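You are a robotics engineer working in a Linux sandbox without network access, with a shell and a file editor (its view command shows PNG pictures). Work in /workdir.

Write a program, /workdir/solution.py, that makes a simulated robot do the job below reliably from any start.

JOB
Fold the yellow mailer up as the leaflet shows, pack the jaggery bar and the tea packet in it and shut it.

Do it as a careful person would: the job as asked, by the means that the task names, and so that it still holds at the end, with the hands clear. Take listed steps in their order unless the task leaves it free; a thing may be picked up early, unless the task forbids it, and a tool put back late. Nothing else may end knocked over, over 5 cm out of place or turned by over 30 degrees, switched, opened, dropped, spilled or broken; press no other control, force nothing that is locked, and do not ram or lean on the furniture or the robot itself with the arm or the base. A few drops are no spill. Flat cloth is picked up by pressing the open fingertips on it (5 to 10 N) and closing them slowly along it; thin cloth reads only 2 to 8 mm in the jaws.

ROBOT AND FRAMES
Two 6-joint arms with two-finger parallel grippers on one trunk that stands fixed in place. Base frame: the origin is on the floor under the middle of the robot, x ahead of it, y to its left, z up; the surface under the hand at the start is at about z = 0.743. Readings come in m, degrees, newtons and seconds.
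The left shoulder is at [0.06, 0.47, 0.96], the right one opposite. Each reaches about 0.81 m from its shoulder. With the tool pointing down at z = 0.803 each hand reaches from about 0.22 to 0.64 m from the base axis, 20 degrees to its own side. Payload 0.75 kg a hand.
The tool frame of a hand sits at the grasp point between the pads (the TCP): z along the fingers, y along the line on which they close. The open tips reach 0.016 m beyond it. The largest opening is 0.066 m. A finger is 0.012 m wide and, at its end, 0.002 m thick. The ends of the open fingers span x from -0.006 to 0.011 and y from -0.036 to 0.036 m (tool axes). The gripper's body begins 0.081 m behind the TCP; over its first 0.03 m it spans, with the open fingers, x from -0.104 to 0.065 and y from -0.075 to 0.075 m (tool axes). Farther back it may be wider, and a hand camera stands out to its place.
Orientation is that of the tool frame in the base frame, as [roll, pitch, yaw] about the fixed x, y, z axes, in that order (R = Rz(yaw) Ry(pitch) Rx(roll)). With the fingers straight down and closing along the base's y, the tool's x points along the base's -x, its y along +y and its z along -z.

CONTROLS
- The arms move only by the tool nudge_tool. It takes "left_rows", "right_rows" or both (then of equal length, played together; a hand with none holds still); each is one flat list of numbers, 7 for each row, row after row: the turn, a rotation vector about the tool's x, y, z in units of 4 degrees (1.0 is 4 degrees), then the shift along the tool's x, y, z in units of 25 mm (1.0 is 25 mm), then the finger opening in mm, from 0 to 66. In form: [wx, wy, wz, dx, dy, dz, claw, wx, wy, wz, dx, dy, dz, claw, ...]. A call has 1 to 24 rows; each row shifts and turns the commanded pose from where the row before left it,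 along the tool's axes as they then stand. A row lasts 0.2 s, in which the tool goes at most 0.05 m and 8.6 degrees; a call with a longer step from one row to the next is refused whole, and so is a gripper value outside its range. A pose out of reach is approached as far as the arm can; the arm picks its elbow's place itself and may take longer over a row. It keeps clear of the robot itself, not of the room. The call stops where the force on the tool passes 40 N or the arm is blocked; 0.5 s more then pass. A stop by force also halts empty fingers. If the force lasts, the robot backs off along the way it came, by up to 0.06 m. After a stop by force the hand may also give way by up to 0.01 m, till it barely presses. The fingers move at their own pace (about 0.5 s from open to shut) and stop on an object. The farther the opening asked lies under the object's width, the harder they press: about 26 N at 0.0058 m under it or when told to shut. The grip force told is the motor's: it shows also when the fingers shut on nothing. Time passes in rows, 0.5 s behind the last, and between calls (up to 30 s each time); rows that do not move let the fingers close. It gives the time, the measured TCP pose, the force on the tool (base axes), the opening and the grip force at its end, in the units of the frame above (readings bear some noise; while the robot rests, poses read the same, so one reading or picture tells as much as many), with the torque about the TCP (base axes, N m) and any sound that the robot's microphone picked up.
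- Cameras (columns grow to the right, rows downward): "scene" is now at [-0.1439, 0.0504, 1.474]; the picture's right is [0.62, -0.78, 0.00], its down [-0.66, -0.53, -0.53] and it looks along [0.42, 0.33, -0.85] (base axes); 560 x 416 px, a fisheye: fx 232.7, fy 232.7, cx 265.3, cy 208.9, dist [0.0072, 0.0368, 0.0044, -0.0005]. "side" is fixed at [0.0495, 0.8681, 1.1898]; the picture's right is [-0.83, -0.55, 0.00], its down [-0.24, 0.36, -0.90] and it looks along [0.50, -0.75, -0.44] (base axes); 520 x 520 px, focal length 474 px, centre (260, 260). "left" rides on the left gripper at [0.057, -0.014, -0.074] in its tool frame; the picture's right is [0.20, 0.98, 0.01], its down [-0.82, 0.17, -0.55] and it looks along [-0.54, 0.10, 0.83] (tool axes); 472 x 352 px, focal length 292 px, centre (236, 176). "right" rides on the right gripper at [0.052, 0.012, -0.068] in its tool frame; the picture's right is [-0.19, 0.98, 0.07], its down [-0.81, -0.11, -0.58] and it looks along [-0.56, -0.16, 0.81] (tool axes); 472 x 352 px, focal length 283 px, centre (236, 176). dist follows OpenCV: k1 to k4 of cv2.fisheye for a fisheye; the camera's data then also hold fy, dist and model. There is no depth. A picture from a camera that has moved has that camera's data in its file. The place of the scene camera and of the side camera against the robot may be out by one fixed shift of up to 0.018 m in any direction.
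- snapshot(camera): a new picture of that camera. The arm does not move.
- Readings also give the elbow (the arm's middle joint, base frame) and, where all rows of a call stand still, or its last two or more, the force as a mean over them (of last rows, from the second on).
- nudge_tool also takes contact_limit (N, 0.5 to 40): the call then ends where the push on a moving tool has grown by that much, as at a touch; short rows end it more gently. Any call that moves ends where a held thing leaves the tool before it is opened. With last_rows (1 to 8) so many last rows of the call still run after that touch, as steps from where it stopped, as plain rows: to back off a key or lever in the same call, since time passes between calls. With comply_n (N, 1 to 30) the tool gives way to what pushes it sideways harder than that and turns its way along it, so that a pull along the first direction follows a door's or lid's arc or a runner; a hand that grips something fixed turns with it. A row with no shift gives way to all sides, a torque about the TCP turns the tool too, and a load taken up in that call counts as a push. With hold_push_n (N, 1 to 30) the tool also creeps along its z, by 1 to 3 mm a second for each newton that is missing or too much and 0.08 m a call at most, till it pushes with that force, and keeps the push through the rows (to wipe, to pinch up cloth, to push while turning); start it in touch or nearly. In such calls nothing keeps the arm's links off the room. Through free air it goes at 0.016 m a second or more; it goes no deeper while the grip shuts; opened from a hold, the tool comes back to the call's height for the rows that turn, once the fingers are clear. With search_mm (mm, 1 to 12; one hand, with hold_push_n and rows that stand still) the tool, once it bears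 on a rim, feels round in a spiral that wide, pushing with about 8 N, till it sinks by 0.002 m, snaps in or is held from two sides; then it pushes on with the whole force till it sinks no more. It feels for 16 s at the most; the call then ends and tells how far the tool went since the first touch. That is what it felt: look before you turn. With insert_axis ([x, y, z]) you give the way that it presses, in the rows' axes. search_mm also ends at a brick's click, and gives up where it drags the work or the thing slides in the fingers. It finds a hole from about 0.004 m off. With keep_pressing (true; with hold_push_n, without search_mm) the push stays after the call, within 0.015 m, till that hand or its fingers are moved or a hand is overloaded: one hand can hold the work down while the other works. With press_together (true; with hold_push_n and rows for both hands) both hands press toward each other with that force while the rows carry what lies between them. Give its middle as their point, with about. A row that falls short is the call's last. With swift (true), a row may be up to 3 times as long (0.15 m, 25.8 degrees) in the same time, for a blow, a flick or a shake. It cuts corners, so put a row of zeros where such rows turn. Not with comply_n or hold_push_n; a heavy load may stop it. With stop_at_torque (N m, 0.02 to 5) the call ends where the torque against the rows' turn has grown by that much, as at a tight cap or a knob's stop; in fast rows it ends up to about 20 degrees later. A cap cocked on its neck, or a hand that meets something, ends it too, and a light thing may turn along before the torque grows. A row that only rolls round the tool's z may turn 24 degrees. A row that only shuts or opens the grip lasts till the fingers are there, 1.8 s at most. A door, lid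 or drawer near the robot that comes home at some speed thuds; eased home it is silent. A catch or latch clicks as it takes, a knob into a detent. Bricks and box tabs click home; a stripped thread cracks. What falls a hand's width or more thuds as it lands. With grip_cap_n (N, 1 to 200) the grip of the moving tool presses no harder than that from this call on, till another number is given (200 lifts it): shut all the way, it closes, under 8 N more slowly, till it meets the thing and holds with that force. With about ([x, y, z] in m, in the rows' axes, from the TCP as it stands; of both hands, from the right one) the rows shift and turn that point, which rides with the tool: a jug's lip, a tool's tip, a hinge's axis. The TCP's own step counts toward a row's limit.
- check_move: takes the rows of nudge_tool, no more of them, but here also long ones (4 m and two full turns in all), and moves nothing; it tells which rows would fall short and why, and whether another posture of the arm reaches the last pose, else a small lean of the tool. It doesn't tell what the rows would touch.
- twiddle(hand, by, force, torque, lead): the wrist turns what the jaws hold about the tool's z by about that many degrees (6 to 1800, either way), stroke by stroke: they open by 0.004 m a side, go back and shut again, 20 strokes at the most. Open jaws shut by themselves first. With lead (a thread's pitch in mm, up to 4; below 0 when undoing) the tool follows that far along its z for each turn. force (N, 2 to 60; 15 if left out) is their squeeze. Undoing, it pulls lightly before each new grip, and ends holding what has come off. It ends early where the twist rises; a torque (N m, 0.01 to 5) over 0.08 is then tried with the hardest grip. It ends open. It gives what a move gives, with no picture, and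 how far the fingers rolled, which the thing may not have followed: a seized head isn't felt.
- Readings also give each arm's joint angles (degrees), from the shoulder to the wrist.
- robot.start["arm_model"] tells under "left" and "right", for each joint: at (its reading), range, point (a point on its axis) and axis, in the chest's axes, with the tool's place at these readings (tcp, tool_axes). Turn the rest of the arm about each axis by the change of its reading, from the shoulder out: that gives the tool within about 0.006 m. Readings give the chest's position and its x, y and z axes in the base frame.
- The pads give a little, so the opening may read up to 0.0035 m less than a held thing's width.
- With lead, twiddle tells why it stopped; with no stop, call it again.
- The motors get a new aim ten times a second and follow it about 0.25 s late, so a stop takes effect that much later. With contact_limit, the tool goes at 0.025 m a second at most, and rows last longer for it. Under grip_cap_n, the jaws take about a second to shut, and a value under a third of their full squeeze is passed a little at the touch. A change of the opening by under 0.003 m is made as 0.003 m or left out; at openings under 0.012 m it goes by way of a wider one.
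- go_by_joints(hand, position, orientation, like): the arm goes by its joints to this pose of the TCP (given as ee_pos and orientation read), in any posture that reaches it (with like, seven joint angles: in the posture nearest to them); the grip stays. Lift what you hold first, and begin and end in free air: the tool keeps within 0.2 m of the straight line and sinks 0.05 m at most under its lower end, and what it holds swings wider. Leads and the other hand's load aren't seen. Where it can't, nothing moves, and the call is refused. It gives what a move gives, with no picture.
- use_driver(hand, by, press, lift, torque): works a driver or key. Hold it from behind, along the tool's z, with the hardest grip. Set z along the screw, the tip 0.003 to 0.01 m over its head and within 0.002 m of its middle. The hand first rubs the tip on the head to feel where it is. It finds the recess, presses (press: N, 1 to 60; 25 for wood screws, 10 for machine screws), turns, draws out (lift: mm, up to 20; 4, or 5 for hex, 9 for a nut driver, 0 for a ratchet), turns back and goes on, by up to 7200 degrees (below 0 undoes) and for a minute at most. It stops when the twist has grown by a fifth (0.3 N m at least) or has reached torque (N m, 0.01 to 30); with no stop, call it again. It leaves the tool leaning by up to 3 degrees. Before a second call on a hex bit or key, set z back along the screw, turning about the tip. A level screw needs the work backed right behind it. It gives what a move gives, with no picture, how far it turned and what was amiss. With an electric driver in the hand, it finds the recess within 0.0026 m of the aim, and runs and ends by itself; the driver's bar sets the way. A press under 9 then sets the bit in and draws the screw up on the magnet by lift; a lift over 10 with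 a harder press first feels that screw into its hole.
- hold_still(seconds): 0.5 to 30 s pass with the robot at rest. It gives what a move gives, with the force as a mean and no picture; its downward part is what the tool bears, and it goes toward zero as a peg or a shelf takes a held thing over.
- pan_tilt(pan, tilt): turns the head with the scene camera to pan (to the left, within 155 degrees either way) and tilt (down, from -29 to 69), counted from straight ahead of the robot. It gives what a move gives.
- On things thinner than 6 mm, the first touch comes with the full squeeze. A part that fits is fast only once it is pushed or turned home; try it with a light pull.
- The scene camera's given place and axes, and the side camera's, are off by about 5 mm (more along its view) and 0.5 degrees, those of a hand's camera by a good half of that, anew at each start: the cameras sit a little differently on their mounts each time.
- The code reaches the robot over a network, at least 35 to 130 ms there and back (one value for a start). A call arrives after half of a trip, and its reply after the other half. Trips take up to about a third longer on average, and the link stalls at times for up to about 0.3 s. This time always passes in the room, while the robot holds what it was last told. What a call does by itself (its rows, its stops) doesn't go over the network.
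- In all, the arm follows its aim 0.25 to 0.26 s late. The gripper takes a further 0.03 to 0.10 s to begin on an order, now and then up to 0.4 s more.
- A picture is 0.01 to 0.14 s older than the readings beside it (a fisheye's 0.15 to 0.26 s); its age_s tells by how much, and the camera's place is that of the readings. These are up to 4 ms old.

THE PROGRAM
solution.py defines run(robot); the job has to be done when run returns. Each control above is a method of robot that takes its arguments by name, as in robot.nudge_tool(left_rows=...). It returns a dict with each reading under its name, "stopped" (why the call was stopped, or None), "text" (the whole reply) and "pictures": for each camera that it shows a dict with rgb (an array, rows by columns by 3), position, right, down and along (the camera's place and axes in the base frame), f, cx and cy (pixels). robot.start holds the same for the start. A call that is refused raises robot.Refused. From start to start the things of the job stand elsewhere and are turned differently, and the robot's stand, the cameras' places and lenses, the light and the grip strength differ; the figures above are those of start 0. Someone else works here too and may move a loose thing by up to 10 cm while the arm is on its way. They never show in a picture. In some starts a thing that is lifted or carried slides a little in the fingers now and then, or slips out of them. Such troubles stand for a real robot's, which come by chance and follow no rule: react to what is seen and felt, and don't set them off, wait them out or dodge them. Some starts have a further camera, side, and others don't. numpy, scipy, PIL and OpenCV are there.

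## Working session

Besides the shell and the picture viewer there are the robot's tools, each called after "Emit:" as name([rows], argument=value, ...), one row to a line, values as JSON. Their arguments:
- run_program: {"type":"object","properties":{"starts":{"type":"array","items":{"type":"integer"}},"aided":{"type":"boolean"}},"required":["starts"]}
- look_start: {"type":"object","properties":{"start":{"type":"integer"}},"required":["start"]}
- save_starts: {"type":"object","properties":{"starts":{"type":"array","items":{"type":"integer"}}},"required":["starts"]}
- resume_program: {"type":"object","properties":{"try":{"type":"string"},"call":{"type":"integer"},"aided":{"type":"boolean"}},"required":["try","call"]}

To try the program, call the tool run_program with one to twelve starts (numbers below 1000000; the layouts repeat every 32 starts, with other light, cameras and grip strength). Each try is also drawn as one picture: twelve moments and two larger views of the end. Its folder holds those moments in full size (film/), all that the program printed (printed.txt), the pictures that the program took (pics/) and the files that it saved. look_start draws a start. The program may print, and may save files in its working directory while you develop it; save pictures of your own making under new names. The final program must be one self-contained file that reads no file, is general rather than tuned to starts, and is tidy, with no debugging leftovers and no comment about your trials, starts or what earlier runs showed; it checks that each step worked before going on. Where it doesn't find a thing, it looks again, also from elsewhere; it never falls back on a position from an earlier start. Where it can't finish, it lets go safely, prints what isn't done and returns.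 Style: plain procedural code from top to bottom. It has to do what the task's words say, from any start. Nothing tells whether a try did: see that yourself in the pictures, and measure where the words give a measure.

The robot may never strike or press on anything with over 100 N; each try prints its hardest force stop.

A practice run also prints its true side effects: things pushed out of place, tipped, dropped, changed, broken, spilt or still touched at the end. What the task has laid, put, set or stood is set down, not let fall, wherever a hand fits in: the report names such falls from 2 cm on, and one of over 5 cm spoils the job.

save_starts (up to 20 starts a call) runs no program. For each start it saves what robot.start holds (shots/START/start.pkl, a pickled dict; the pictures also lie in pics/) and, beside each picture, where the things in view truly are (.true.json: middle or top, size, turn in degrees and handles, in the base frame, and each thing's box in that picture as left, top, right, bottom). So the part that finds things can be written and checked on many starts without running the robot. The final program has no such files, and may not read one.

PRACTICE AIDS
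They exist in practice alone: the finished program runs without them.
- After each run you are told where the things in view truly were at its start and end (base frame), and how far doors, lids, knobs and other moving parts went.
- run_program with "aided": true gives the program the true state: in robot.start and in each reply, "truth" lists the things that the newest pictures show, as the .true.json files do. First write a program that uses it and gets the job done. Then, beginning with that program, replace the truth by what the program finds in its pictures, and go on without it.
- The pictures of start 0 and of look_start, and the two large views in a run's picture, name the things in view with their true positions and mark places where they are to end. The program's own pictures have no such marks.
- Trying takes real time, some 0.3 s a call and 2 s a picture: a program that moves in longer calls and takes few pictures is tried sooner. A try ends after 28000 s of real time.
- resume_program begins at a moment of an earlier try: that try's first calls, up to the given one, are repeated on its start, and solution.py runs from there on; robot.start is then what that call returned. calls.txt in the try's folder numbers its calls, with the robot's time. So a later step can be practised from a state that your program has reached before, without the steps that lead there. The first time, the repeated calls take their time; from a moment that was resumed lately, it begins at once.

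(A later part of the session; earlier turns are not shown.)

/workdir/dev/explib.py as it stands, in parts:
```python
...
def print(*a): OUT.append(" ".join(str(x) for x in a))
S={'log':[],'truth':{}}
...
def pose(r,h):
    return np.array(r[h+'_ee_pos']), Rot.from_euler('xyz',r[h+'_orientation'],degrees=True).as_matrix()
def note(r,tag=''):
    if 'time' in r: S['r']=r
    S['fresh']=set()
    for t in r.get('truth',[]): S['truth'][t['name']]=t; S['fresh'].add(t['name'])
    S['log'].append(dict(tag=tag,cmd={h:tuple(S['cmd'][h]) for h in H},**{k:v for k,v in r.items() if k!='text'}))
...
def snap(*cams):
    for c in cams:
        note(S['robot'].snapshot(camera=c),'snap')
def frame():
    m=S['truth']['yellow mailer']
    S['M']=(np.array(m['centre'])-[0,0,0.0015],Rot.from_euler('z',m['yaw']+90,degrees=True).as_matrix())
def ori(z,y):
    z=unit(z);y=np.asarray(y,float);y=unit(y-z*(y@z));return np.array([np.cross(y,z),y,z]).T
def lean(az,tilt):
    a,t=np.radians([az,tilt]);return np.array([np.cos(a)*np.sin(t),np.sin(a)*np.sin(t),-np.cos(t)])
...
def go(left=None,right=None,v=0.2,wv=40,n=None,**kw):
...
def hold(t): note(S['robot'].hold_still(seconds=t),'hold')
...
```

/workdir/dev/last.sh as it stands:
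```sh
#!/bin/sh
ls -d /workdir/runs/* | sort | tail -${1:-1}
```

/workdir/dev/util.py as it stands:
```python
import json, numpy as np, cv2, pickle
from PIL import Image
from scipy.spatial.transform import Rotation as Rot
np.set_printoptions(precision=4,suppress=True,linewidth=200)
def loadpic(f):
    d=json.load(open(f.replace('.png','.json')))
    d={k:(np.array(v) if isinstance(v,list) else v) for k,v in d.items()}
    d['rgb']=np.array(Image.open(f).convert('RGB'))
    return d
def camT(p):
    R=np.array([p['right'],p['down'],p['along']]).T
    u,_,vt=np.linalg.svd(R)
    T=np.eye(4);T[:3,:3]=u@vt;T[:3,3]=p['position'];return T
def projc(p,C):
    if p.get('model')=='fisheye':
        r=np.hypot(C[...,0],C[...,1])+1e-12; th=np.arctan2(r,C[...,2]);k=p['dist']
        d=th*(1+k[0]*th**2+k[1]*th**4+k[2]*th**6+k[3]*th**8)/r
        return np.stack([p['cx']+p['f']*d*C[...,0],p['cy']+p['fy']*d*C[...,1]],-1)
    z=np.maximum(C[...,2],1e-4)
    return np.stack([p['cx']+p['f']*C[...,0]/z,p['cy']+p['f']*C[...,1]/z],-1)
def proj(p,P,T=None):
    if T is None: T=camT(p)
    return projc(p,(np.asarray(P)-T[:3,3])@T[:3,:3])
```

```bash
cd /workdir && cat > dev/kin.py <<'E'
import numpy as np
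SIGN={'left':-1,'right':1}
LIM=np.radians([[-175,175],[-104,70],[2,178],[-175,175],[-105,126],[-175,175]])
def rx(a): c,s=np.cos(a),np.sin(a);return np.array([[1,0,0],[0,c,-s],[0,s,c]])
def ry(a): c,s=np.cos(a),np.sin(a);return np.array([[c,0,s],[0,1,0],[-s,0,c]])
def rz(a): c,s=np.cos(a),np.sin(a);return np.array([[c,-s,0],[s,c,0],[0,0,1]])
TOOL=np.array([[0,0,1.],[0,1,0],[-1,0,0]])
LT=0.1997
def chain(h,q):
    s=SIGN[h];sh=np.array([0.0602,-s*0.47-0.0001,0.96])
    R1=rz(s*q[0]);R2=R1@ry(q[1]);el=sh+R2@[0.05955,0,0.3]
    R3=R2@ry(q[2]-np.pi/2);wr=el+R3[:,0]*0.3
    R4=R3@rx(s*q[3]);R5=R4@ry(q[4]);R6=R5@rx(s*q[5])
    p=wr+R6[:,0]*LT
    ax=np.array([[0,0,s],R1[:,1],R1[:,1],s*R3[:,0],R4[:,1],s*R5[:,0]])
    pt=np.array([sh,sh,el,wr,wr,wr])
    return p,R6@TOOL,ax,pt
def fk(h,q): return chain(h,q)[:2]
def jac(h,q):
    p,R,ax,pt=chain(h,q)
    return np.vstack([np.cross(ax,p-pt).T,ax.T])
def ik(h,p,R,near=None):
    s=SIGN[h];sh=np.array([0.0602,-s*0.47-0.0001,0.96])
    w=p-R[:,2]*LT-sh;a=np.hypot(0.05955,0.3);b=0.3;d=np.linalg.norm(w)
    if d>=a+b: return None
    q1=np.arctan2(w[1],w[0]);r=np.hypot(w[0],w[1])
    q2=np.arctan2(r,w[2])-np.arccos((a*a+d*d-b*b)/(2*a*d))-np.arctan2(0.05955,0.3)
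    pitch=np.arctan2(-w[2],r)+np.arccos((b*b+d*d-a*a)/(2*b*d))
    M=(rz(q1)@ry(pitch)).T@R@TOOL.T
    best=None
    for f in(1,-1):
        q5=f*np.arccos(np.clip(M[0,0],-1,1))
        q4=np.arctan2(f*M[1,0],-f*M[2,0]);q6=np.arctan2(f*M[0,1],f*M[0,2])
        q=np.array([s*q1,q2,pitch-q2+np.pi/2,s*q4,q5,s*q6])
        if near is None: return q
        if best is None or np.abs(q-near).sum()<np.abs(best-near).sum(): best=q
    return best
def margin(q): return -99 if q is None else np.degrees(min((q-LIM[:,0]).min(),(LIM[:,1]-q).min()))
def qread(r,h): return np.radians(np.delete(r[h+'_joint angles'],2))
E
cat > dev/e1.py <<'E'
def jmove(qs,w=66):
    q0={h:ik(h,*S['cmd'][h][:2],qread(S['r'],h)) for h in qs}
    n=int(max(np.degrees(np.abs(qs[h]-q0[h]).max()) for h in qs)/5)+1
    return go(**{h:[[*fk(h,q0[h]+(qs[h]-q0[h])*i/n),w] for i in range(1,n+1)] for h in qs})
def main(robot):
    frame();c,Rm=S['M']
    rng=np.random.default_rng(int(c[0]*1000))
    park=np.radians([-10,-30,110,0,90,0])
    jmove({'left':park,'right':park})
    for pan,tilt in((np.degrees(np.arctan2(c[1],c[0]+.15)),52),(-20,45),(30,60)):
        note(robot.pan_tilt(pan=float(pan),tilt=tilt));hold(.5);snap('scene')
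    for h in H:
        P=robot.start['pictures'][h];p,R=pose(robot.start,h)
        cp=R.T@(P['position']-p);ca=R.T@P['along']
        k=0;qp=park
        while k<24:
            z=lean(rng.uniform(0,360),rng.uniform(0,60));R=ori(z,rng.normal(size=3))
            p=c+Rm@[rng.uniform(-.12,.22),rng.uniform(-.25,.25),rng.uniform(.08,.24)]
            q=ik(h,p,R)
            if margin(q)<8 or q[4]<.3 or abs(q[3])>2 or p[0]-z[0]*.2<.2 or p[0]-z[0]*.2>.56: continue
            o=p+R@cp;a=R@ca
            if a[2]>-.55: continue
            hit=Rm.T@(o+a*(c[2]-o[2])/a[2]-c)
            if abs(hit[0]-.07)>.12 or abs(hit[1])>.12: continue
            path=[fk(h,qp+(q-qp)*t) for t in np.linspace(0,1,12)]
            if min(x[0][2] for x in path)<c[2]+.07 or max(x[0][0] for x in path)>.6 or max(x[1][2,2] for x in path)>-.3: continue
            jmove({h:q});hold(.5);snap(h);k+=1;qp=q
        jmove({h:np.array([qp[0],qp[1]-.3,*qp[2:]])})
        jmove({h:park})
    q={h:np.radians([25,20,90,0,60,0]) for h in H}
    jmove(q)
    for k in range(80):
        base=np.radians([25,15,90,0,60,0])
        for h in H:
            while True:
                qq=q[h]+rng.normal(size=6)*np.radians([1,1,1,2,2,2])*(1 if k%2 else 8)
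                p,R=fk(h,qq)
                if p[2]>c[2]+.15 and -SIGN[h]*p[1]>.13 and .25<p[0]<.6 and margin(qq)>8 and qq[4]>.3: break
            q[h]=qq
        jmove(q)
E
cat dev/explib.py dev/kin.py dev/e1.py > solution.py; cd dev; python3 -c "
from util import *
from kin import *
L=pickle.load(open('../runs/008_start1/log.pkl','rb'))
for r in L[:40:8]:
  for h in('left','right'):
    p,R=np.array(r[h+'_ee_pos']), Rot.from_euler('xyz',r[h+'_orientation'],degrees=True).as_matrix()
    print(np.degrees(ik(h,p,R)-qread(r,h)).round(2))
"
```

```text
[ 0.04 -0.06  0.11  0.   -0.06  0.03]
[ 0.04  0.03 -0.01 -0.03 -0.07  0.05]
[ 0.14  0.05  0.09  0.43  0.03 -0.24]
[ 0.    0.05  0.03 -0.02 -0.04  0.05]
[-0.03  0.05 -0.03  0.1   0.03 -0.11]
[ 0.01  0.05  0.05  0.01 -0.05  0.02]
[-0.02  0.02 -0.03 -0.11 -0.06  0.04]
[-0.01  0.07  0.   -0.06  0.02  0.  ]
[ 0.03  0.    0.06  0.2   0.01 -0.11]
[ 0.    0.08 -0.02 -0.07  0.02  0.02]
```

Emit:
run_program(starts=[1,3], aided=true)

```text
start 1: the program ran to its end; ended at 436 s after 257 calls; force stops 0; side effects: none; picture: runs/009_start1/film.png
truly, at the start (base frame, m): yellow mailer middle [0.332, -0.007, 0.744], turned -81.0 degrees; jaggery bar middle [0.347, -0.326, 0.756], turned -119.0 degrees; yellow mailer inside top [0.336, -0.007, 0.745], turned -81.0 degrees; tea packet middle [0.431, -0.342, 0.757], turned 80.0 degrees; yellow mailer back wall middle [0.423, 0.007, 0.744], turned to -0.0 degrees (shut 90.0, open 0.0); parcel tray middle [0.389, -0.334, 0.749], turned -100.0 degrees; yellow mailer left outer wall middle [0.313, 0.117, 0.744], turned to -0.0 degrees (shut 90.0, open 0.0); yellow mailer left back ear middle [0.404, 0.121, 0.744], turned to 0.0 degrees (shut 90.0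, open 0.0); yellow mailer right inner wall middle [0.362, -0.202, 0.744], turned to 0.0 degrees (shut 90.0, open 0.0); yellow mailer front wall middle [0.242, -0.021, 0.744], turned to 0.0 degrees (shut 90.0, open 0.0); yellow mailer left wall top middle [0.308, 0.153, 0.744], turned to 0.0 degrees (shut 90.0, open 0.0); yellow mailer right wall top middle [0.357, -0.167, 0.744], turned to 0.0 degrees (shut 90.0, open 0.0); yellow mailer left front ear middle [0.226, 0.094, 0.744], turned to -0.0 degrees (shut 90.0, open 0.0); yellow mailer lid middle [0.512, 0.02, 0.744], turned to -0.0 degrees (shut 90.0, open 0.0); yellow mailer right back ear middle [0.439, -0.109, 0.744], turned to 0.0 degrees (shut 90.0, open 0.0); yellow mailer right outer wall middle [0.351, -0.132, 0.744], turned to -0.0 degrees (shut 90.0, open 0.0)
truly, at the end (base frame, m): yellow mailer middle [0.332, -0.007, 0.744], turned -81.0 degrees; jaggery bar middle [0.347, -0.326, 0.756], turned -119.0 degrees; yellow mailer inside top [0.336, -0.007, 0.745], turned -81.0 degrees; tea packet middle [0.431, -0.342, 0.757], turned 80.0 degrees
truly, parts that move: yellow mailer back wall turns from 90 (shut) to 0 (open) degrees: -0 at the start, -0 to -0 on the way, -0 at the end; yellow mailer left outer wall turns from 90 (shut) to 0 (open) degrees: -0 at the start, -0 to -0 on the way, -0 at the end; yellow mailer left back ear turns from 90 (shut) to 0 (open) degrees: 0 at the start, 0 to 0 on the way, 0 at the end; yellow mailer right inner wall turns from 90 (shut) to 0 (open) degrees: 0 at the start, 0 to 0 on the way, 0 at the end; yellow mailer front wall turns from 90 (shut) to 0 (open) degrees: 0 at the start, 0 to 0 on the way, 0 at the end; yellow mailer left wall top turns from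 90 (shut) to 0 (open) degrees: 0 at the start, 0 to 0 on the way, 0 at the end; yellow mailer right wall top turns from 90 (shut) to 0 (open) degrees: 0 at the start, 0 to 0 on the way, 0 at the end; yellow mailer left front ear turns from 90 (shut) to 0 (open) degrees: -0 at the start, -0 to -0 on the way, -0 at the end

start 3: the program ran to its end; ended at 421 s after 254 calls; force stops 0; side effects: none; picture: runs/009_start3/film.png
truly, at the start (base frame, m): yellow mailer middle [0.333, 0.062, 0.74], turned -95.0 degrees; jaggery bar middle [0.399, -0.278, 0.753], turned -72.0 degrees; yellow mailer inside top [0.337, 0.062, 0.742], turned -95.0 degrees; tea packet middle [0.31, -0.257, 0.753], turned -109.0 degrees; parcel tray middle [0.355, -0.272, 0.745], turned 71.0 degrees; yellow mailer right inner wall middle [0.316, -0.134, 0.74], turned to 0.0 degrees (shut 90.0, open 0.0); yellow mailer right wall top middle [0.319, -0.099, 0.74], turned to 0.0 degrees (shut 90.0, open 0.0); yellow mailer right outer wall middle [0.322, -0.063, 0.74], turned to -0.0 degrees (shut 90.0, open 0.0); yellow mailer right back ear middle [0.413, -0.061, 0.74], turned to 0.0 degrees (shut 90.0, open 0.0); yellow mailer front wall middle [0.242, 0.07, 0.74], turned to 0.0 degrees (shut 90.0, open 0.0); yellow mailer left front ear middle [0.253, 0.186, 0.74], turned to -0.0 degrees (shut 90.0, open 0.0); yellow mailer right front ear middle [0.233, -0.046, 0.74], turned to -0.0 degrees (shut 90.0, open 0.0); yellow mailer right lid wing middle [0.505, -0.059, 0.74], turned to 0.0 degrees (shut 90.0, open 0.0); yellow mailer left outer wall middle [0.344, 0.188, 0.74], turned to -0.0 degrees (shut 90.0, open 0.0); yellow mailer back wall middle [0.424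, 0.055, 0.74], turned to -0.0 degrees (shut 90.0, open 0.0); yellow mailer left wall top middle [0.347, 0.224, 0.74], turned to 0.0 degrees (shut 90.0, open 0.0)
truly, at the end (base frame, m): yellow mailer middle [0.333, 0.062, 0.74], turned -95.0 degrees; jaggery bar middle [0.399, -0.278, 0.753], turned -72.0 degrees; yellow mailer inside top [0.337, 0.062, 0.742], turned -95.0 degrees; tea packet middle [0.31, -0.257, 0.753], turned -109.0 degrees
truly, parts that move: yellow mailer right inner wall turns from 90 (shut) to 0 (open) degrees: 0 at the start, 0 to 0 on the way, 0 at the end; yellow mailer right wall top turns from 90 (shut) to 0 (open) degrees: 0 at the start, 0 to 0 on the way, 0 at the end; yellow mailer right outer wall turns from 90 (shut) to 0 (open) degrees: -0 at the start, -0 to -0 on the way, -0 at the end; yellow mailer right back ear turns from 90 (shut) to 0 (open) degrees: 0 at the start, 0 to 0 on the way, 0 at the end; yellow mailer front wall turns from 90 (shut) to 0 (open) degrees: 0 at the start, 0 to 0 on the way, 0 at the end; yellow mailer left front ear turns from 90 (shut) to 0 (open) degrees: -0 at the start, -0 to -0 on the way, -0 at the end; yellow mailer right front ear turns from 90 (shut) to 0 (open) degrees: -0 at the start, -0 to -0 on the way, -0 at the end; yellow mailer right lid wing turns from 90 (shut) to 0 (open) degrees: 0 at the start, 0 to 0 on the way, 0 at the end
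```

```bash
cd /workdir/dev && cat > servo.py <<'E'
from util import *
from kin import *
import sys
def rpose(r,h): return np.array(r[h+'_ee_pos']), Rot.from_euler('xyz',r[h+'_orientation'],degrees=True).as_matrix()
def plot(panels,cols,fn,w=290,hh=200):
    im=np.full(((len(panels)+cols-1)//cols*hh,cols*w,3),255,np.uint8)
    for k,(x,y,t) in enumerate(panels):
        ox,oy=k%cols*w,k//cols*hh
        x0,x1,y0,y1=x.min(),x.max(),y.min(),y.max()
        f=lambda a,b:(int(ox+10+(a-x0)/(x1-x0+1e-9)*(w-20)),int(oy+hh-10-(b-y0)/(y1-y0+1e-9)*(hh-35)))
        cv2.rectangle(im,(ox,oy),(ox+w,oy+hh),(0,0,0))
        if y0<0<y1: cv2.line(im,f(x0,0),f(x1,0),(200,200,200))
        if x0<0<x1: cv2.line(im,f(0,y0),f(0,y1),(200,200,200))
        for a,b in zip(x,y): cv2.circle(im,f(a,b),2,(200,0,0),-1)
        cv2.putText(im,f'{t} x[{x0:.1f},{x1:.1f}] y[{y0:.2f},{y1:.2f}]',(ox+3,oy+13),0,.42,(0,0,0))
    cv2.imwrite(fn,im)
if __name__=='__main__':
  P=[]
  for run in('009_start1','009_start3'):
    L=[r for r in pickle.load(open(f'../runs/{run}/log.pkl','rb')) if 'time' in r and r['tag'] in('go','start')]
    for h in('left','right'):
        q=np.array([ik(h,*rpose(r,h)) for r in L]);qc=np.array([ik(h,*r['cmd'][h][:2]) for r in L])
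        e=np.degrees(qc-q)[1:];dq=np.degrees(np.diff(q,axis=0))
        m=np.abs(np.diff(qc,axis=0)).max(1)>0
        for j in range(6): P.append((np.arcsinh(dq[m,j]*3),e[m,j],f'{h}{j}'))
  plot(P,6,'m.png')
E
python3 servo.py
```

```text
(no output)
```

View /workdir/dev/m.png

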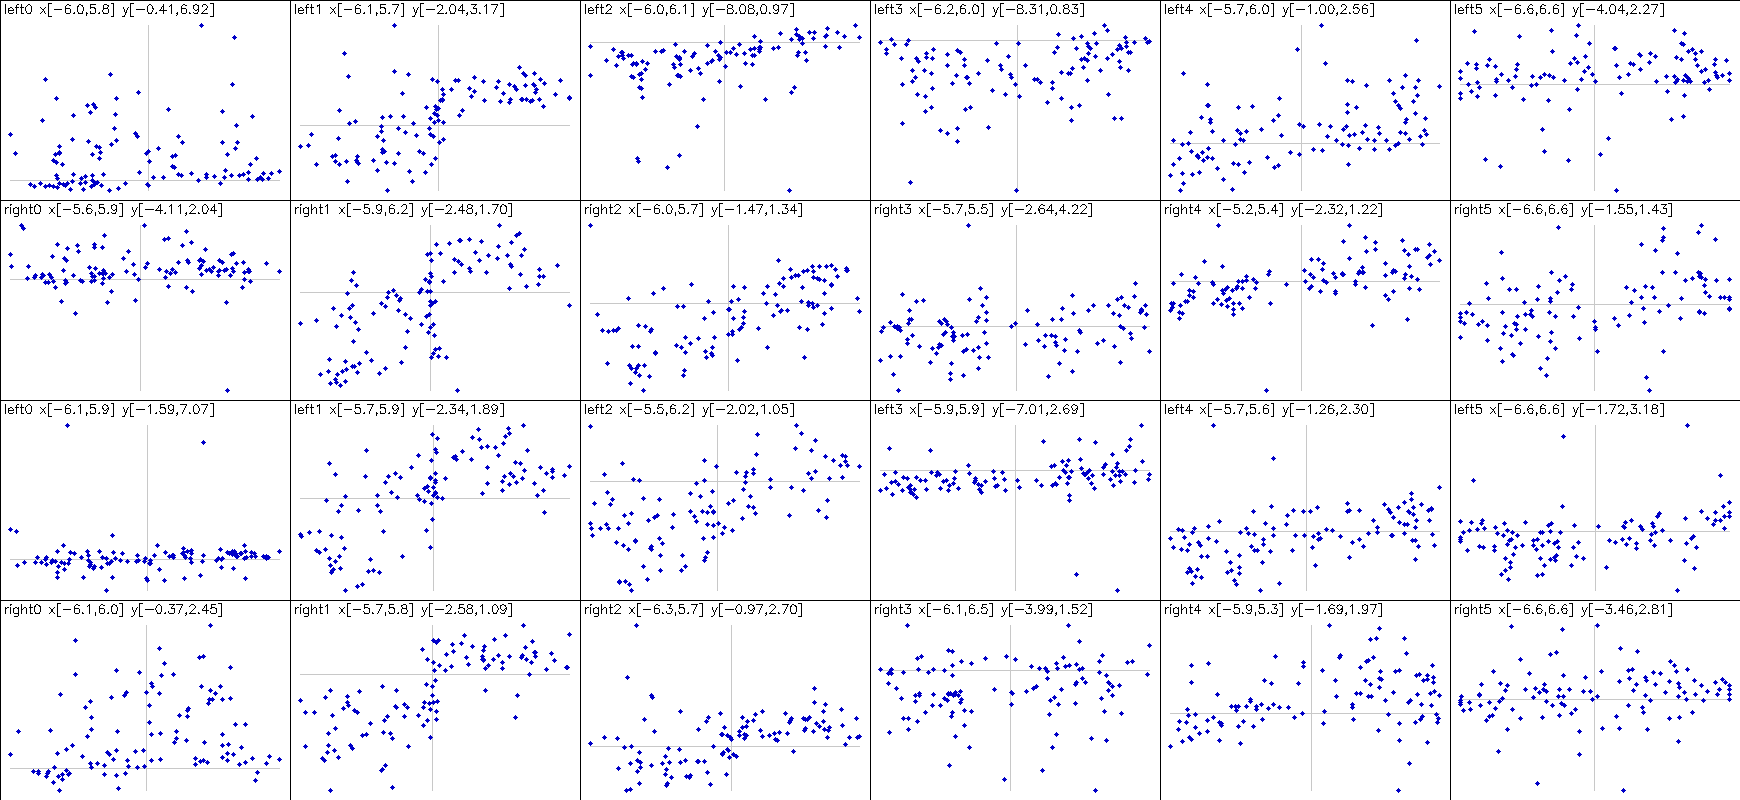

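```bash
cd /workdir/dev && cat > s2.py <<'E'
from servo import *
np.set_printoptions(precision=2)
L=[r for r in pickle.load(open(f'../runs/009_start1/log.pkl','rb')) if 'time' in r]
h='left'
for i,r in enumerate(L):
    if i<26 or 130<i<146:
        p,R=rpose(r,h);c=r['cmd'][h];q=ik(h,p,R)
        tau=jac(h,q).T@np.r_[r[h+'_ft_force'],r[h+'_torque']]
        print(i,r['tag'],r['time'],((c[0]-p)*1000).round(1),np.degrees(Rot.from_matrix(c[1]@R.T).as_rotvec()).round(1),'e',np.degrees(ik(h,*c[:2])-q),'tau',-tau,r['stopped'] or '')
E
python3 s2.py; cat ../runs/009_start1/out.txt | head -5
```

```text
0 start 0.0 [0. 0. 0.] [0. 0. 0.] e [0. 0. 0. 0. 0. 0.] tau [ 0.12  0.26  0.52  0.03  0.48 -0.04] 
1 go 4.6 [-1.1 -2.3  1.1] [ 1.6 -0.3  0.3] e [ 2.07 -0.67  0.29 -1.84 -0.28  2.04] tau [-0.09  0.15  1.38 -0.17  0.66 -0.01] 
2  5.9 [-0.  -2.4  1.9] [ 1.6 -0.3  0.3] e [ 2.17 -0.44 -0.02 -1.85 -0.2   2.13] tau [-0.11 -0.02  1.35 -0.13  0.71  0.01] 
3 hold 7.0 [-0.  -2.4  1.9] [ 1.6 -0.3  0.3] e [ 2.17 -0.44 -0.02 -1.85 -0.2   2.13] tau [-0.26  0.03  1.1  -0.3   0.54 -0.02] 
4  8.4 [-0.  -2.4  1.9] [ 1.6 -0.3  0.2] e [ 2.15 -0.44 -0.02 -1.83 -0.2   2.02] tau [-0.03  0.1   1.56 -0.06  0.78 -0.  ] 
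5 hold 9.5 [-0.  -2.4  1.9] [ 1.6 -0.3  0.2] e [ 2.15 -0.44 -0.02 -1.83 -0.2   2.02] tau [-0.    0.22  1.33 -0.1   0.49 -0.03] 
6  11.3 [-0.  -2.4  1.9] [ 1.5 -0.3  0.1] e [ 2.05 -0.44 -0.02 -1.72 -0.19  1.92] tau [-0.   -0.07  1.3  -0.09  0.72 -0.03] 
7 hold 12.4 [-0.  -2.4  1.9] [ 1.5 -0.3  0.1] e [ 2.05 -0.44 -0.02 -1.72 -0.19  1.92] tau [0.08 0.1  1.57 0.01 0.79 0.  ] 
8 go 17.5 [ 0.8 -3.1 -5.1] [ 0.4 -0.1 -0.4] e [ 0.39  0.89 -0.4  -0.36 -0.37  0.07] tau [-0.18 -0.47 -1.92  0.05 -1.31  0.02] 
9 hold 18.6 [ 0.4 -2.5 -4.8] [ 0.4 -0.1 -0.4] e [ 0.37  0.74 -0.22 -0.36 -0.39  0.05] tau [-0.03 -0.54 -2.02  0.17 -1.33  0.05] 
10 go 24.1 [ -0.3   3.  -10.7] [0.8 0.8 0.7] e [-0.12  0.82  0.56  0.06 -0.64  0.16] tau [-0.01  1.06  0.85 -0.23 -0.07  0.06] 
11 go 27.1 [  0.1   5.4 -10.6] [0.9 1.3 0.7] e [-0.4   0.83  0.25 -0.7  -0.25  0.97] tau [-0.26  0.84  0.76 -0.13 -0.19  0.05] 
12 hold 28.2 [ -0.2   5.2 -10.4] [0.9 1.2 0.5] e [-0.4   0.82  0.23 -0.77 -0.14  0.84] tau [-0.05  0.84  0.73 -0.13 -0.16  0.03] 
13 go 33.7 [-3.5  1.2  4.7] [ 0.3 -0.7 -0.7] e [ 0.44 -1.14  0.53 -0.75  0.16  0.22] tau [ 0.51  0.21  2.11 -0.32  1.4  -0.02] 
14 go 35.1 [-2.   1.7  5.5] [ 0.2 -0.7 -0.6] e [ 0.3  -1.11  0.32 -0.74  0.35  0.2 ] tau [ 0.38 -0.16  1.39 -0.12  1.11 -0.05] 
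15 hold 36.2 [-1.9  1.4  5.5] [ 0.2 -0.7 -0.5] e [ 0.32 -1.08  0.28 -0.73  0.33  0.31] tau [ 0.11  0.11  1.66 -0.3   1.15 -0.02] 
16 go 39.9 [0.1 0.1 4.6] [-0.2 -0.5 -0.6] e [ 0.06 -0.76  0.22 -0.25  0.   -0.44] tau [-0.47 -0.21  1.25 -0.05  0.8  -0.05] 
17 hold 41.0 [0.1 0.1 4.6] [-0.2 -0.5 -0.4] e [ 0.08 -0.74  0.17 -0.28  0.09 -0.22] tau [ 0.05  0.4   2.06  0.25  1.   -0.04] 
18 go 43.9 [ 2.5  1.5 -4.9] [0.8 0.2 0.3] e [-0.12  1.03 -0.71 -0.7   0.39  0.59] tau [-0.   -0.31 -1.57  0.01 -0.85 -0.01] 
19 hold 45.0 [ 2.5  1.5 -4.7] [0.9 0.2 0.4] e [-0.07  1.01 -0.72 -0.86  0.42  0.84] tau [-0.27 -0.36 -1.86 -0.07 -1.05  0.01] 
20 go 50.5 [-0.6 -1.8 -5.3] [0.7 0.5 0.1] e [ 0.23  1.12 -0.99 -0.17  0.65  0.42] tau [-0.24 -0.86 -2.33  0.12 -1.49  0.02] 
21 go 53.5 [-1.1 -1.6 -4.8] [0.3 0.5 0.3] e [ 0.13  0.82 -0.56  0.17  0.24  0.46] tau [-0.65 -0.86 -2.11 -0.03 -1.59  0.01] 
22 hold 54.6 [-0.9 -1.4 -4.8] [0.3 0.4 0.2] e [ 0.14  0.73 -0.41  0.07  0.1   0.36] tau [-0.16 -0.76 -1.97  0.15 -1.52  0.02] 
23 go 58.1 [ 1.8  1.3 10.7] [-0.7 -0.8 -0.2] e [-0.17 -1.44  0.35 -0.21  0.07 -0.28] tau [ 0.27  0.78  2.19 -0.1   1.41 -0.01] 
24 hold 59.2 [ 1.8  1.2 10.8] [-0.7 -0.8 -0.1] e [-0.17 -1.45  0.34 -0.19  0.07 -0.18] tau [ 0.28  0.5   2.34 -0.1   1.69 -0.03] 
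25 go 63.3 [-0.  -3.  20.6] [-2.2 -0.8  0.3] e [ 0.06 -1.48 -0.71  0.3  -0.18  0.32] tau [-0.25 -1.66 -1.13  0.06 -0.35  0.02] 
131 go 326.2 [ 0.9  0.8 13.3] [-0.1 -1.6 -0.1] e [ 0.03 -0.95 -0.82 -0.95  0.21  0.32] tau [-0.41 -1.24 -0.9   0.06 -0.19 -0.03] 
132 go 327.0 [ 0.7 -1.8 15.1] [-0.5 -1.9 -0.1] e [ 0.3  -0.9  -0.98 -0.72 -0.18  0.39] tau [ 0.17 -1.27 -1.    0.22 -0.24 -0.01] 
133 go 329.2 [ 4.7 -0.4 -3. ] [0.9 0.  0.4] e [ 0.21  1.01 -1.15 -1.7   0.18  1.24] tau [-0.76 -0.57 -1.93  0.04 -1.11  0.  ] 
134 go 330.0 [0.3 1.4 5.9] [ 0.8 -1.1  0.3] e [ 0.28 -0.53 -0.25 -1.87 -0.22  1.07] tau [ 0.57 -0.21  1.19 -0.03  0.79 -0.02] 
135 go 333.0 [ 3.6  0.3 -3.2] [0.9 0.1 0.3] e [ 0.19  0.79 -0.76 -1.43  0.08  0.93] tau [-0.36 -0.56 -1.84  0.1  -0.99  0.02] 
136 go 333.8 [ 1.7 -0.1  2.4] [ 0.5 -0.5  0.2] e [ 0.23  0.09 -0.56 -1.14 -0.04  0.79] tau [-0.14 -0.19 -0.56  0.08 -0.28  0.03] 
137 go 335.6 [ -1.5   4.6 -10.2] [1.4 1.1 0.2] e [-0.08  0.81  0.19 -1.52  0.07  0.83] tau [ 0.02  1.06  0.87 -0.1   0.29  0.02] 
138 go 336.4 [0.2 4.2 2.7] [ 1.  -0.2  0.1] e [-0.1  -0.43 -0.07 -1.4   0.25  0.72] tau [ 0.33  0.55  1.47 -0.19  0.89 -0.03] 
139 go 338.2 [ 4.9  1.4 14.8] [ 0.3 -2.1  0.1] e [-0.02 -1.04 -1.14 -0.8  -0.03  0.31] tau [-0.67 -1.05 -1.04  0.15 -0.3   0.02] 
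140 go 339.1 [5.3 0.2 3.7] [ 1.1 -1.4 -0.2] e [ 0.28  0.14 -1.18 -1.38 -0.41  0.33] tau [-0.75 -1.03 -1.62  0.22 -0.9   0.01] 
141 go 341.1 [-2.4 -0.1  7.5] [ 0.4 -1.1 -0.1] e [ 0.11 -1.21 -0.02 -0.38 -0.03  0.14] tau [ 1.12 -0.35  1.33 -0.37  1.33 -0.  ] 
142 go 341.9 [ 1.3 -1.  -6.3] [ 1.1  0.5 -0. ] e [ 0.36  0.61 -0.27 -0.91 -0.47  0.48] tau [ 0.48 -0.09  0.6  -0.26  0.39  0.  ] 
143 go 343.9 [  0.1  -0.4 -10.1] [1.  1.1 0.6] e [ 0.28  0.75  0.17 -0.53 -1.    0.71] tau [ 0.36  0.84  1.05 -0.35  0.19  0.04] 
144 go 345.0 [ 1.   3.2 -8.5] [1.1 1.1 0.1] e [-0.23  0.8  -0.39 -1.4  -0.16  1.08] tau [-0.17  0.6   0.67 -0.34  0.11 -0.01] 
145 go 346.8 [ 0.9  0.9 14.5] [ 0.7 -2.1 -0. ] e [ 0.11 -1.15 -1.13 -1.18 -0.1   0.51] tau [-0.25 -1.07 -0.7   0.25  0.05 -0.01] 
```

```bash
cd /workdir/dev && cat > s3.py <<'E'
from servo import *
from scipy.optimize import least_squares
np.set_printoptions(precision=2)
P=[]
for run in('009_start1','009_start3'):
  L=[r for r in pickle.load(open(f'../runs/{run}/log.pkl','rb')) if 'time' in r and r['tag'] in('go','start')]
  for h in('left','right'):
    p0,R0=rpose(L[0],h)
    q=np.array([ik(h,*rpose(r,h)) for r in L]);dq=np.degrees(np.diff(q,axis=0))
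    idx=[i for i in range(1,len(L)) if np.abs(dq[i-1]).max()>.3 and np.linalg.norm((chain(h,q[i])[3][3]-chain(h,q[i])[3][0])[:2])>.2]
    def grav(q):
        p,R,ax,pt=chain(h,q);c=p-R[:,2]*.11
        return np.einsum('ij,ij->i',np.cross(c-pt,[0,0,-1]),ax)
    G=np.array([grav(q[i]) for i in idx]);D=dq[np.array(idx)-1]
    def err(x):
        dR=Rot.from_rotvec(np.radians(x[3:6])).as_matrix()
        return np.array([np.degrees(ik(h,p0+x[:3]/1000+dR@(L[i]['cmd'][h][0]-p0),dR@L[i]['cmd'][h][1])-q[i]) for i in idx])-G*x[12:18]
    def res(x): return np.r_[((err(x)-np.sign(D)*x[6:12])*(np.abs(D)>.3)).ravel(),x[12:]*.01]
    s=least_squares(res,np.zeros(18),loss='soft_l1',f_scale=.2);x=s.x
    print(run,h,L[0][h+'_orientation'],'dp',x[:3],'R0',Rot.from_matrix(Rot.from_rotvec(np.radians(x[3:6])).as_matrix()@R0).as_euler('xyz',degrees=True),'dead',x[6:12],'g',x[12:], 'rms',s.fun[:-6].reshape(-1,6).std(0))
    e=err(x)
    for j in range(6): P.append((np.arcsinh(D[:,j]*3),e[:,j],f'{h}{j}'))
plot(P,6,'m.png')
E
python3 s3.py
```

```text
009_start1 left [179.1, -0.6, -180.0] dp [-1.39  0.24 12.12] R0 [-179.6     0.22 -179.97] dead [0.21 1.03 0.48 0.17 0.27 0.13] g [-0.   -2.71 -0.45 -7.66 -4.05  0.  ] rms [0.21 0.31 0.42 0.31 0.25 0.41]
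009_start1 right [-179.6, -0.4, -179.9] dp [ 0.88 -1.02  6.15] R0 [179.84   0.58 179.96] dead [0.15 1.19 0.49 0.15 0.27 0.27] g [ 0.   -3.01 -1.29 -7.15 -2.04  0.  ] rms [0.14 0.4  0.28 0.37 0.24 0.36]
009_start3 left [179.3, -0.4, -180.0] dp [-1.13  1.15  8.01] R0 [-179.61    0.31 -179.97] dead [0.2  0.97 0.43 0.22 0.29 0.21] g [ 0.   -3.   -0.56 -5.66 -3.93  0.  ] rms [0.19 0.3  0.38 0.18 0.25 0.27]
009_start3 right [-179.5, -0.5, -179.9] dp [0.8  0.02 7.77] R0 [ 179.74    0.24 -179.83] dead [0.17 0.92 0.42 0.19 0.26 0.23] g [-0.   -2.74 -1.5  -4.64 -3.01  0.  ] rms [0.2  0.28 0.33 0.25 0.27 0.31]
```

View /workdir/dev/m.png

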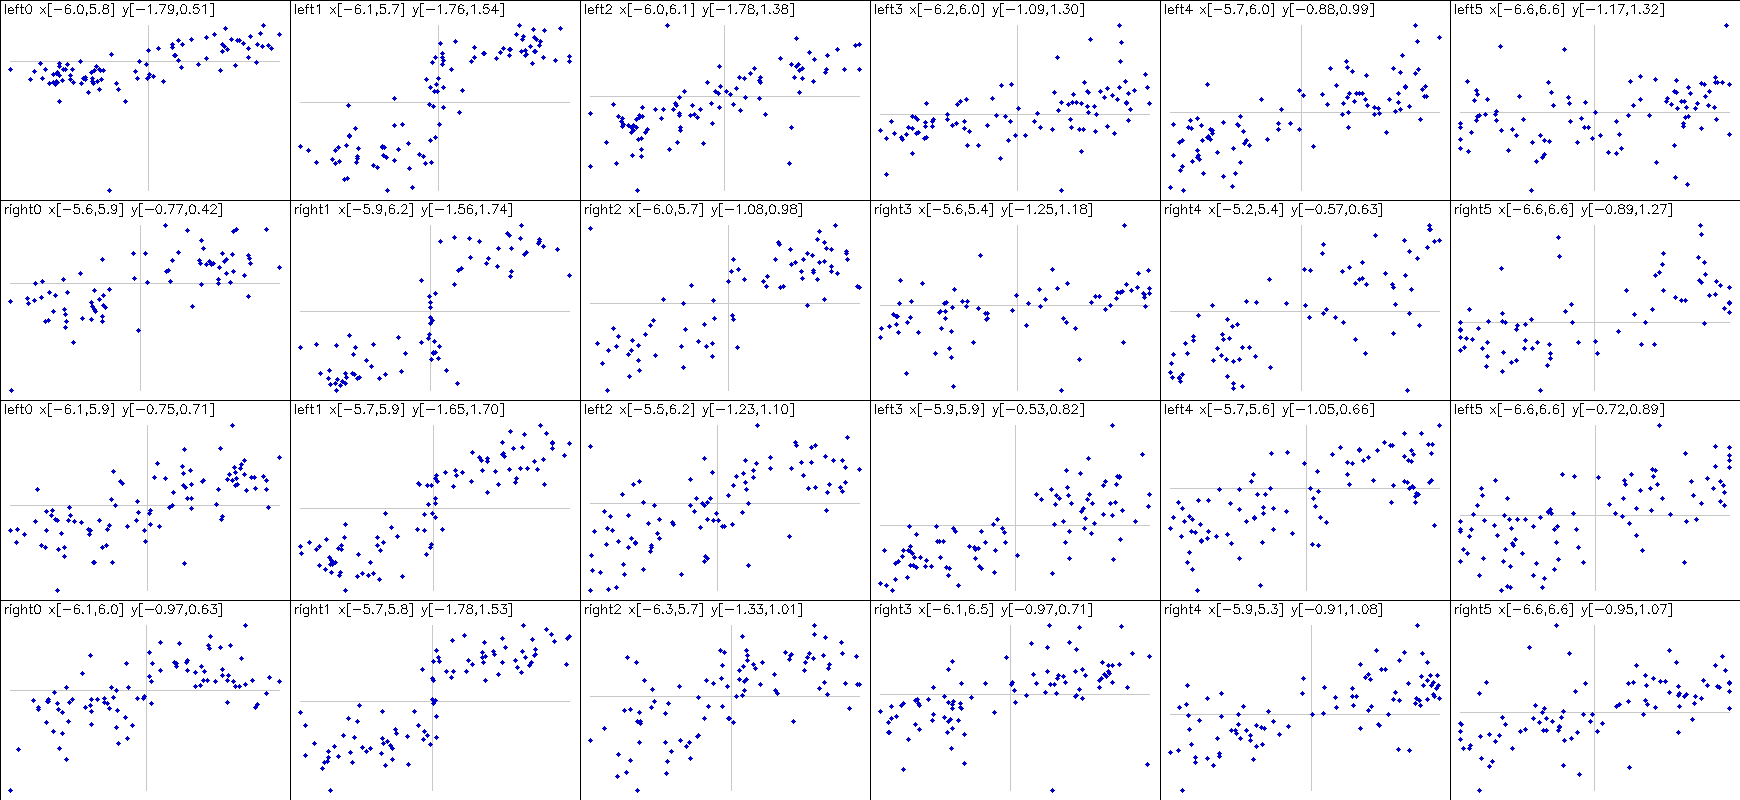

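```bash
cd /workdir/dev && sed -i 's/^    for j in range(6): P.append.*/    rr=s.fun[:-6].reshape(-1,6)\n    for j in range(6): P.append((np.array(idx),rr[:,j],f"{h}{j}"))\n    for j in range(6): P.append((np.degrees(q[idx,j]),rr[:,j],f"q {h}{j}"))/; s/^plot(P,6/plot(P[:24],6/' s3.py && python3 s3.py >/dev/null
```

```text
(no output)
```

View /workdir/dev/m.png

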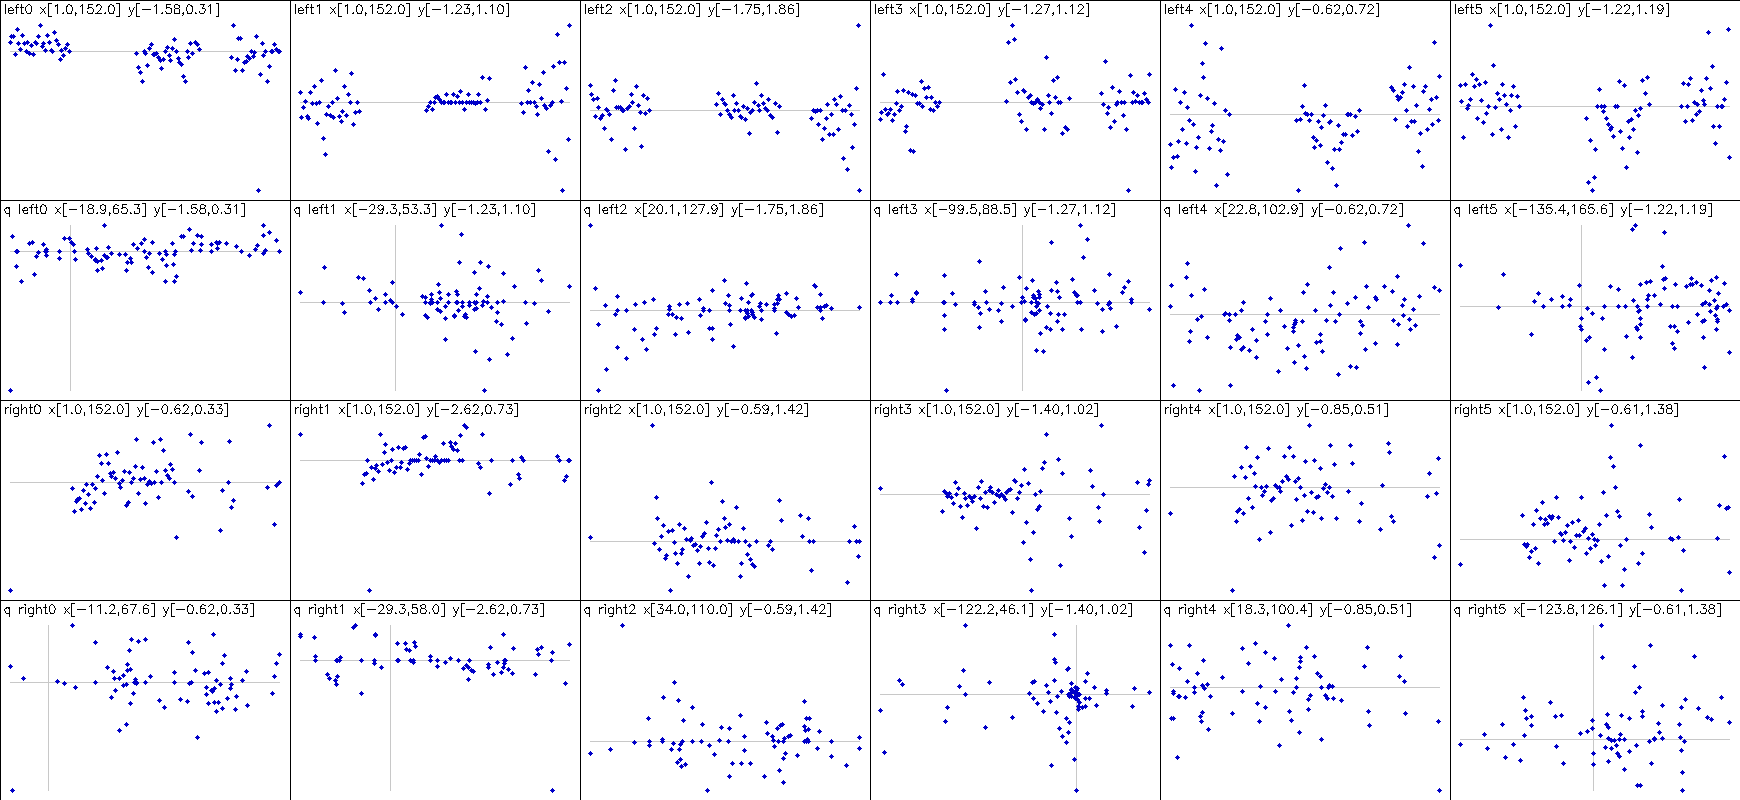

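```bash
cd /workdir && python3 - <<'E'
s=open('dev/e1.py').read()
s=s[:s.index('def main')]+'''
def main(robot):
    frame()
    q={'left':np.radians([40,35,100,30,50,20]),'right':np.radians([40,45,60,0,60,0])}
    jmove(q);hold(2)
    for j in range(6):
        for d in [1]*8+[-1]*14+[1]*6:
            for h in H: q[h]=q[h]+np.eye(6)[j]*np.radians(d*(.3 if j in(1,2) else .15))
            jmove(q)
        hold(3)
'''
open('dev/e1.py','w').write(s)
E
cat dev/explib.py dev/kin.py dev/e1.py > solution.py
```

```text
(no output)
```

Emit:
run_program(starts=[1], aided=true)

```text
start 1: the program ran to its end; ended at 164 s after 176 calls; force stops 0; side effects: none; picture: runs/010_start1/film.png
truly, at the start (base frame, m): yellow mailer middle [0.332, -0.007, 0.744], turned -81.0 degrees; jaggery bar middle [0.347, -0.326, 0.756], turned -119.0 degrees; yellow mailer inside top [0.336, -0.007, 0.745], turned -81.0 degrees; tea packet middle [0.431, -0.342, 0.757], turned 80.0 degrees; yellow mailer back wall middle [0.423, 0.007, 0.744], turned to -0.0 degrees (shut 90.0, open 0.0); parcel tray middle [0.389, -0.334, 0.749], turned -100.0 degrees; yellow mailer left outer wall middle [0.313, 0.117, 0.744], turned to -0.0 degrees (shut 90.0, open 0.0); yellow mailer left back ear middle [0.404, 0.121, 0.744], turned to 0.0 degrees (shut 90.0, open 0.0); yellow mailer right inner wall middle [0.362, -0.202, 0.744], turned to 0.0 degrees (shut 90.0, open 0.0); yellow mailer front wall middle [0.242, -0.021, 0.744], turned to 0.0 degrees (shut 90.0, open 0.0); yellow mailer left wall top middle [0.308, 0.153, 0.744], turned to 0.0 degrees (shut 90.0, open 0.0); yellow mailer right wall top middle [0.357, -0.167, 0.744], turned to 0.0 degrees (shut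 90.0, open 0.0); yellow mailer left front ear middle [0.226, 0.094, 0.744], turned to -0.0 degrees (shut 90.0, open 0.0); yellow mailer lid middle [0.512, 0.02, 0.744], turned to -0.0 degrees (shut 90.0, open 0.0); yellow mailer right back ear middle [0.439, -0.109, 0.744], turned to 0.0 degrees (shut 90.0, open 0.0); yellow mailer right outer wall middle [0.351, -0.132, 0.744], turned to -0.0 degrees (shut 90.0, open 0.0)
truly, at the end (base frame, m): yellow mailer middle [0.331, -0.005, 0.744], turned -82.0 degrees; jaggery bar middle [0.347, -0.326, 0.756], turned -119.0 degrees; yellow mailer inside top [0.335, -0.004, 0.745], turned -82.0 degrees; tea packet middle [0.431, -0.342, 0.757], turned 80.0 degrees; yellow mailer left outer wall middle [0.313, 0.12, 0.744], turned to 0.0 degrees (shut 90.0, open 0.0); yellow mailer left wall top middle [0.307, 0.155, 0.744], turned to -0.1 degrees (shut 90.0, open 0.0); yellow mailer left inner wall middle [0.302, 0.19, 0.744], turned to 0.1 degrees (shut 90.0, open 0.0); yellow mailer left back ear middle [0.403, 0.123, 0.744], turned to 0.0 degrees (shut 90.0, open 0.0); yellow mailer right lid wing middle [0.527, -0.083, 0.744], turned to 0.0 degrees (shut 90.0, open 0.0); yellow mailer left front ear middle [0.225, 0.097, 0.744], turned to 0.0 degrees (shut 90.0, open 0.0); yellow mailer right back ear middle [0.438, -0.107, 0.744], turned to 0.0 degrees (shut 90.0, open 0.0); yellow mailer back wall middle [0.422, 0.009, 0.744], turned to -0.0 degrees (shut 90.0, open 0.0); yellow mailer lid middle [0.511, 0.022, 0.744], turned to 0.0 degrees (shut 90.0, open 0.0); yellow mailer left lid wing middle [0.496, 0.127, 0.744], turned to 0.0 degrees (shut 90.0, open 0.0); yellow mailer front wall middle [0.241, -0.018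, 0.744], turned to 0.0 degrees (shut 90.0, open 0.0); yellow mailer tuck flap middle [0.596, 0.035, 0.744], turned to -0.0 degrees (shut 90.0, open 0.0)
truly, parts that move: yellow mailer back wall turns from 90 (shut) to 0 (open) degrees: -0 at the start, -0 to -0 on the way, -0 at the end; yellow mailer left outer wall turns from 90 (shut) to 0 (open) degrees: -0 at the start, -0 to -0 on the way, 0 at the end; yellow mailer left back ear turns from 90 (shut) to 0 (open) degrees: 0 at the start, 0 to 0 on the way, 0 at the end; yellow mailer right inner wall turns from 90 (shut) to 0 (open) degrees: 0 at the start, 0 to 0 on the way, 0 at the end; yellow mailer front wall turns from 90 (shut) to 0 (open) degrees: 0 at the start, 0 to 0 on the way, 0 at the end; yellow mailer left wall top turns from 90 (shut) to 0 (open) degrees: 0 at the start, -0.1 to 0 on the way, -0.1 at the end; yellow mailer right wall top turns from 90 (shut) to 0 (open) degrees: 0 at the start, 0 to 0 on the way, 0 at the end; yellow mailer left front ear turns from 90 (shut) to 0 (open) degrees: -0 at the start, -0 to -0 on the way, 0 at the end
```

```bash
cd /workdir/dev && cat > s2.py <<'E'
from servo import *
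np.set_printoptions(precision=2)
L=[r for r in pickle.load(open(sys.argv[1]+'/log.pkl','rb')) if 'time' in r]
im=np.full((1200,1700,3),255,np.uint8)
for a,h in enumerate(('left','right')):
    q=np.degrees([ik(h,*rpose(r,h)) for r in L[2:]]);qc=np.degrees([ik(h,*r['cmd'][h][:2]) for r in L[2:]])
    for j in range(6):
        for v,c in((qc,(0,0,255)),(q,(255,0,0))):
            pts=np.c_[np.arange(len(q))*4.8+a*850,j*200+100-(v[:,j]-qc[0,j])*(40 if j in(1,2) else 70)]
            cv2.polylines(im,[np.int32(pts*16)],False,c,1,16,4)
cv2.imwrite('m.png',im)
E
python3 s2.py $(./last.sh)
```

```text
(no output)
```

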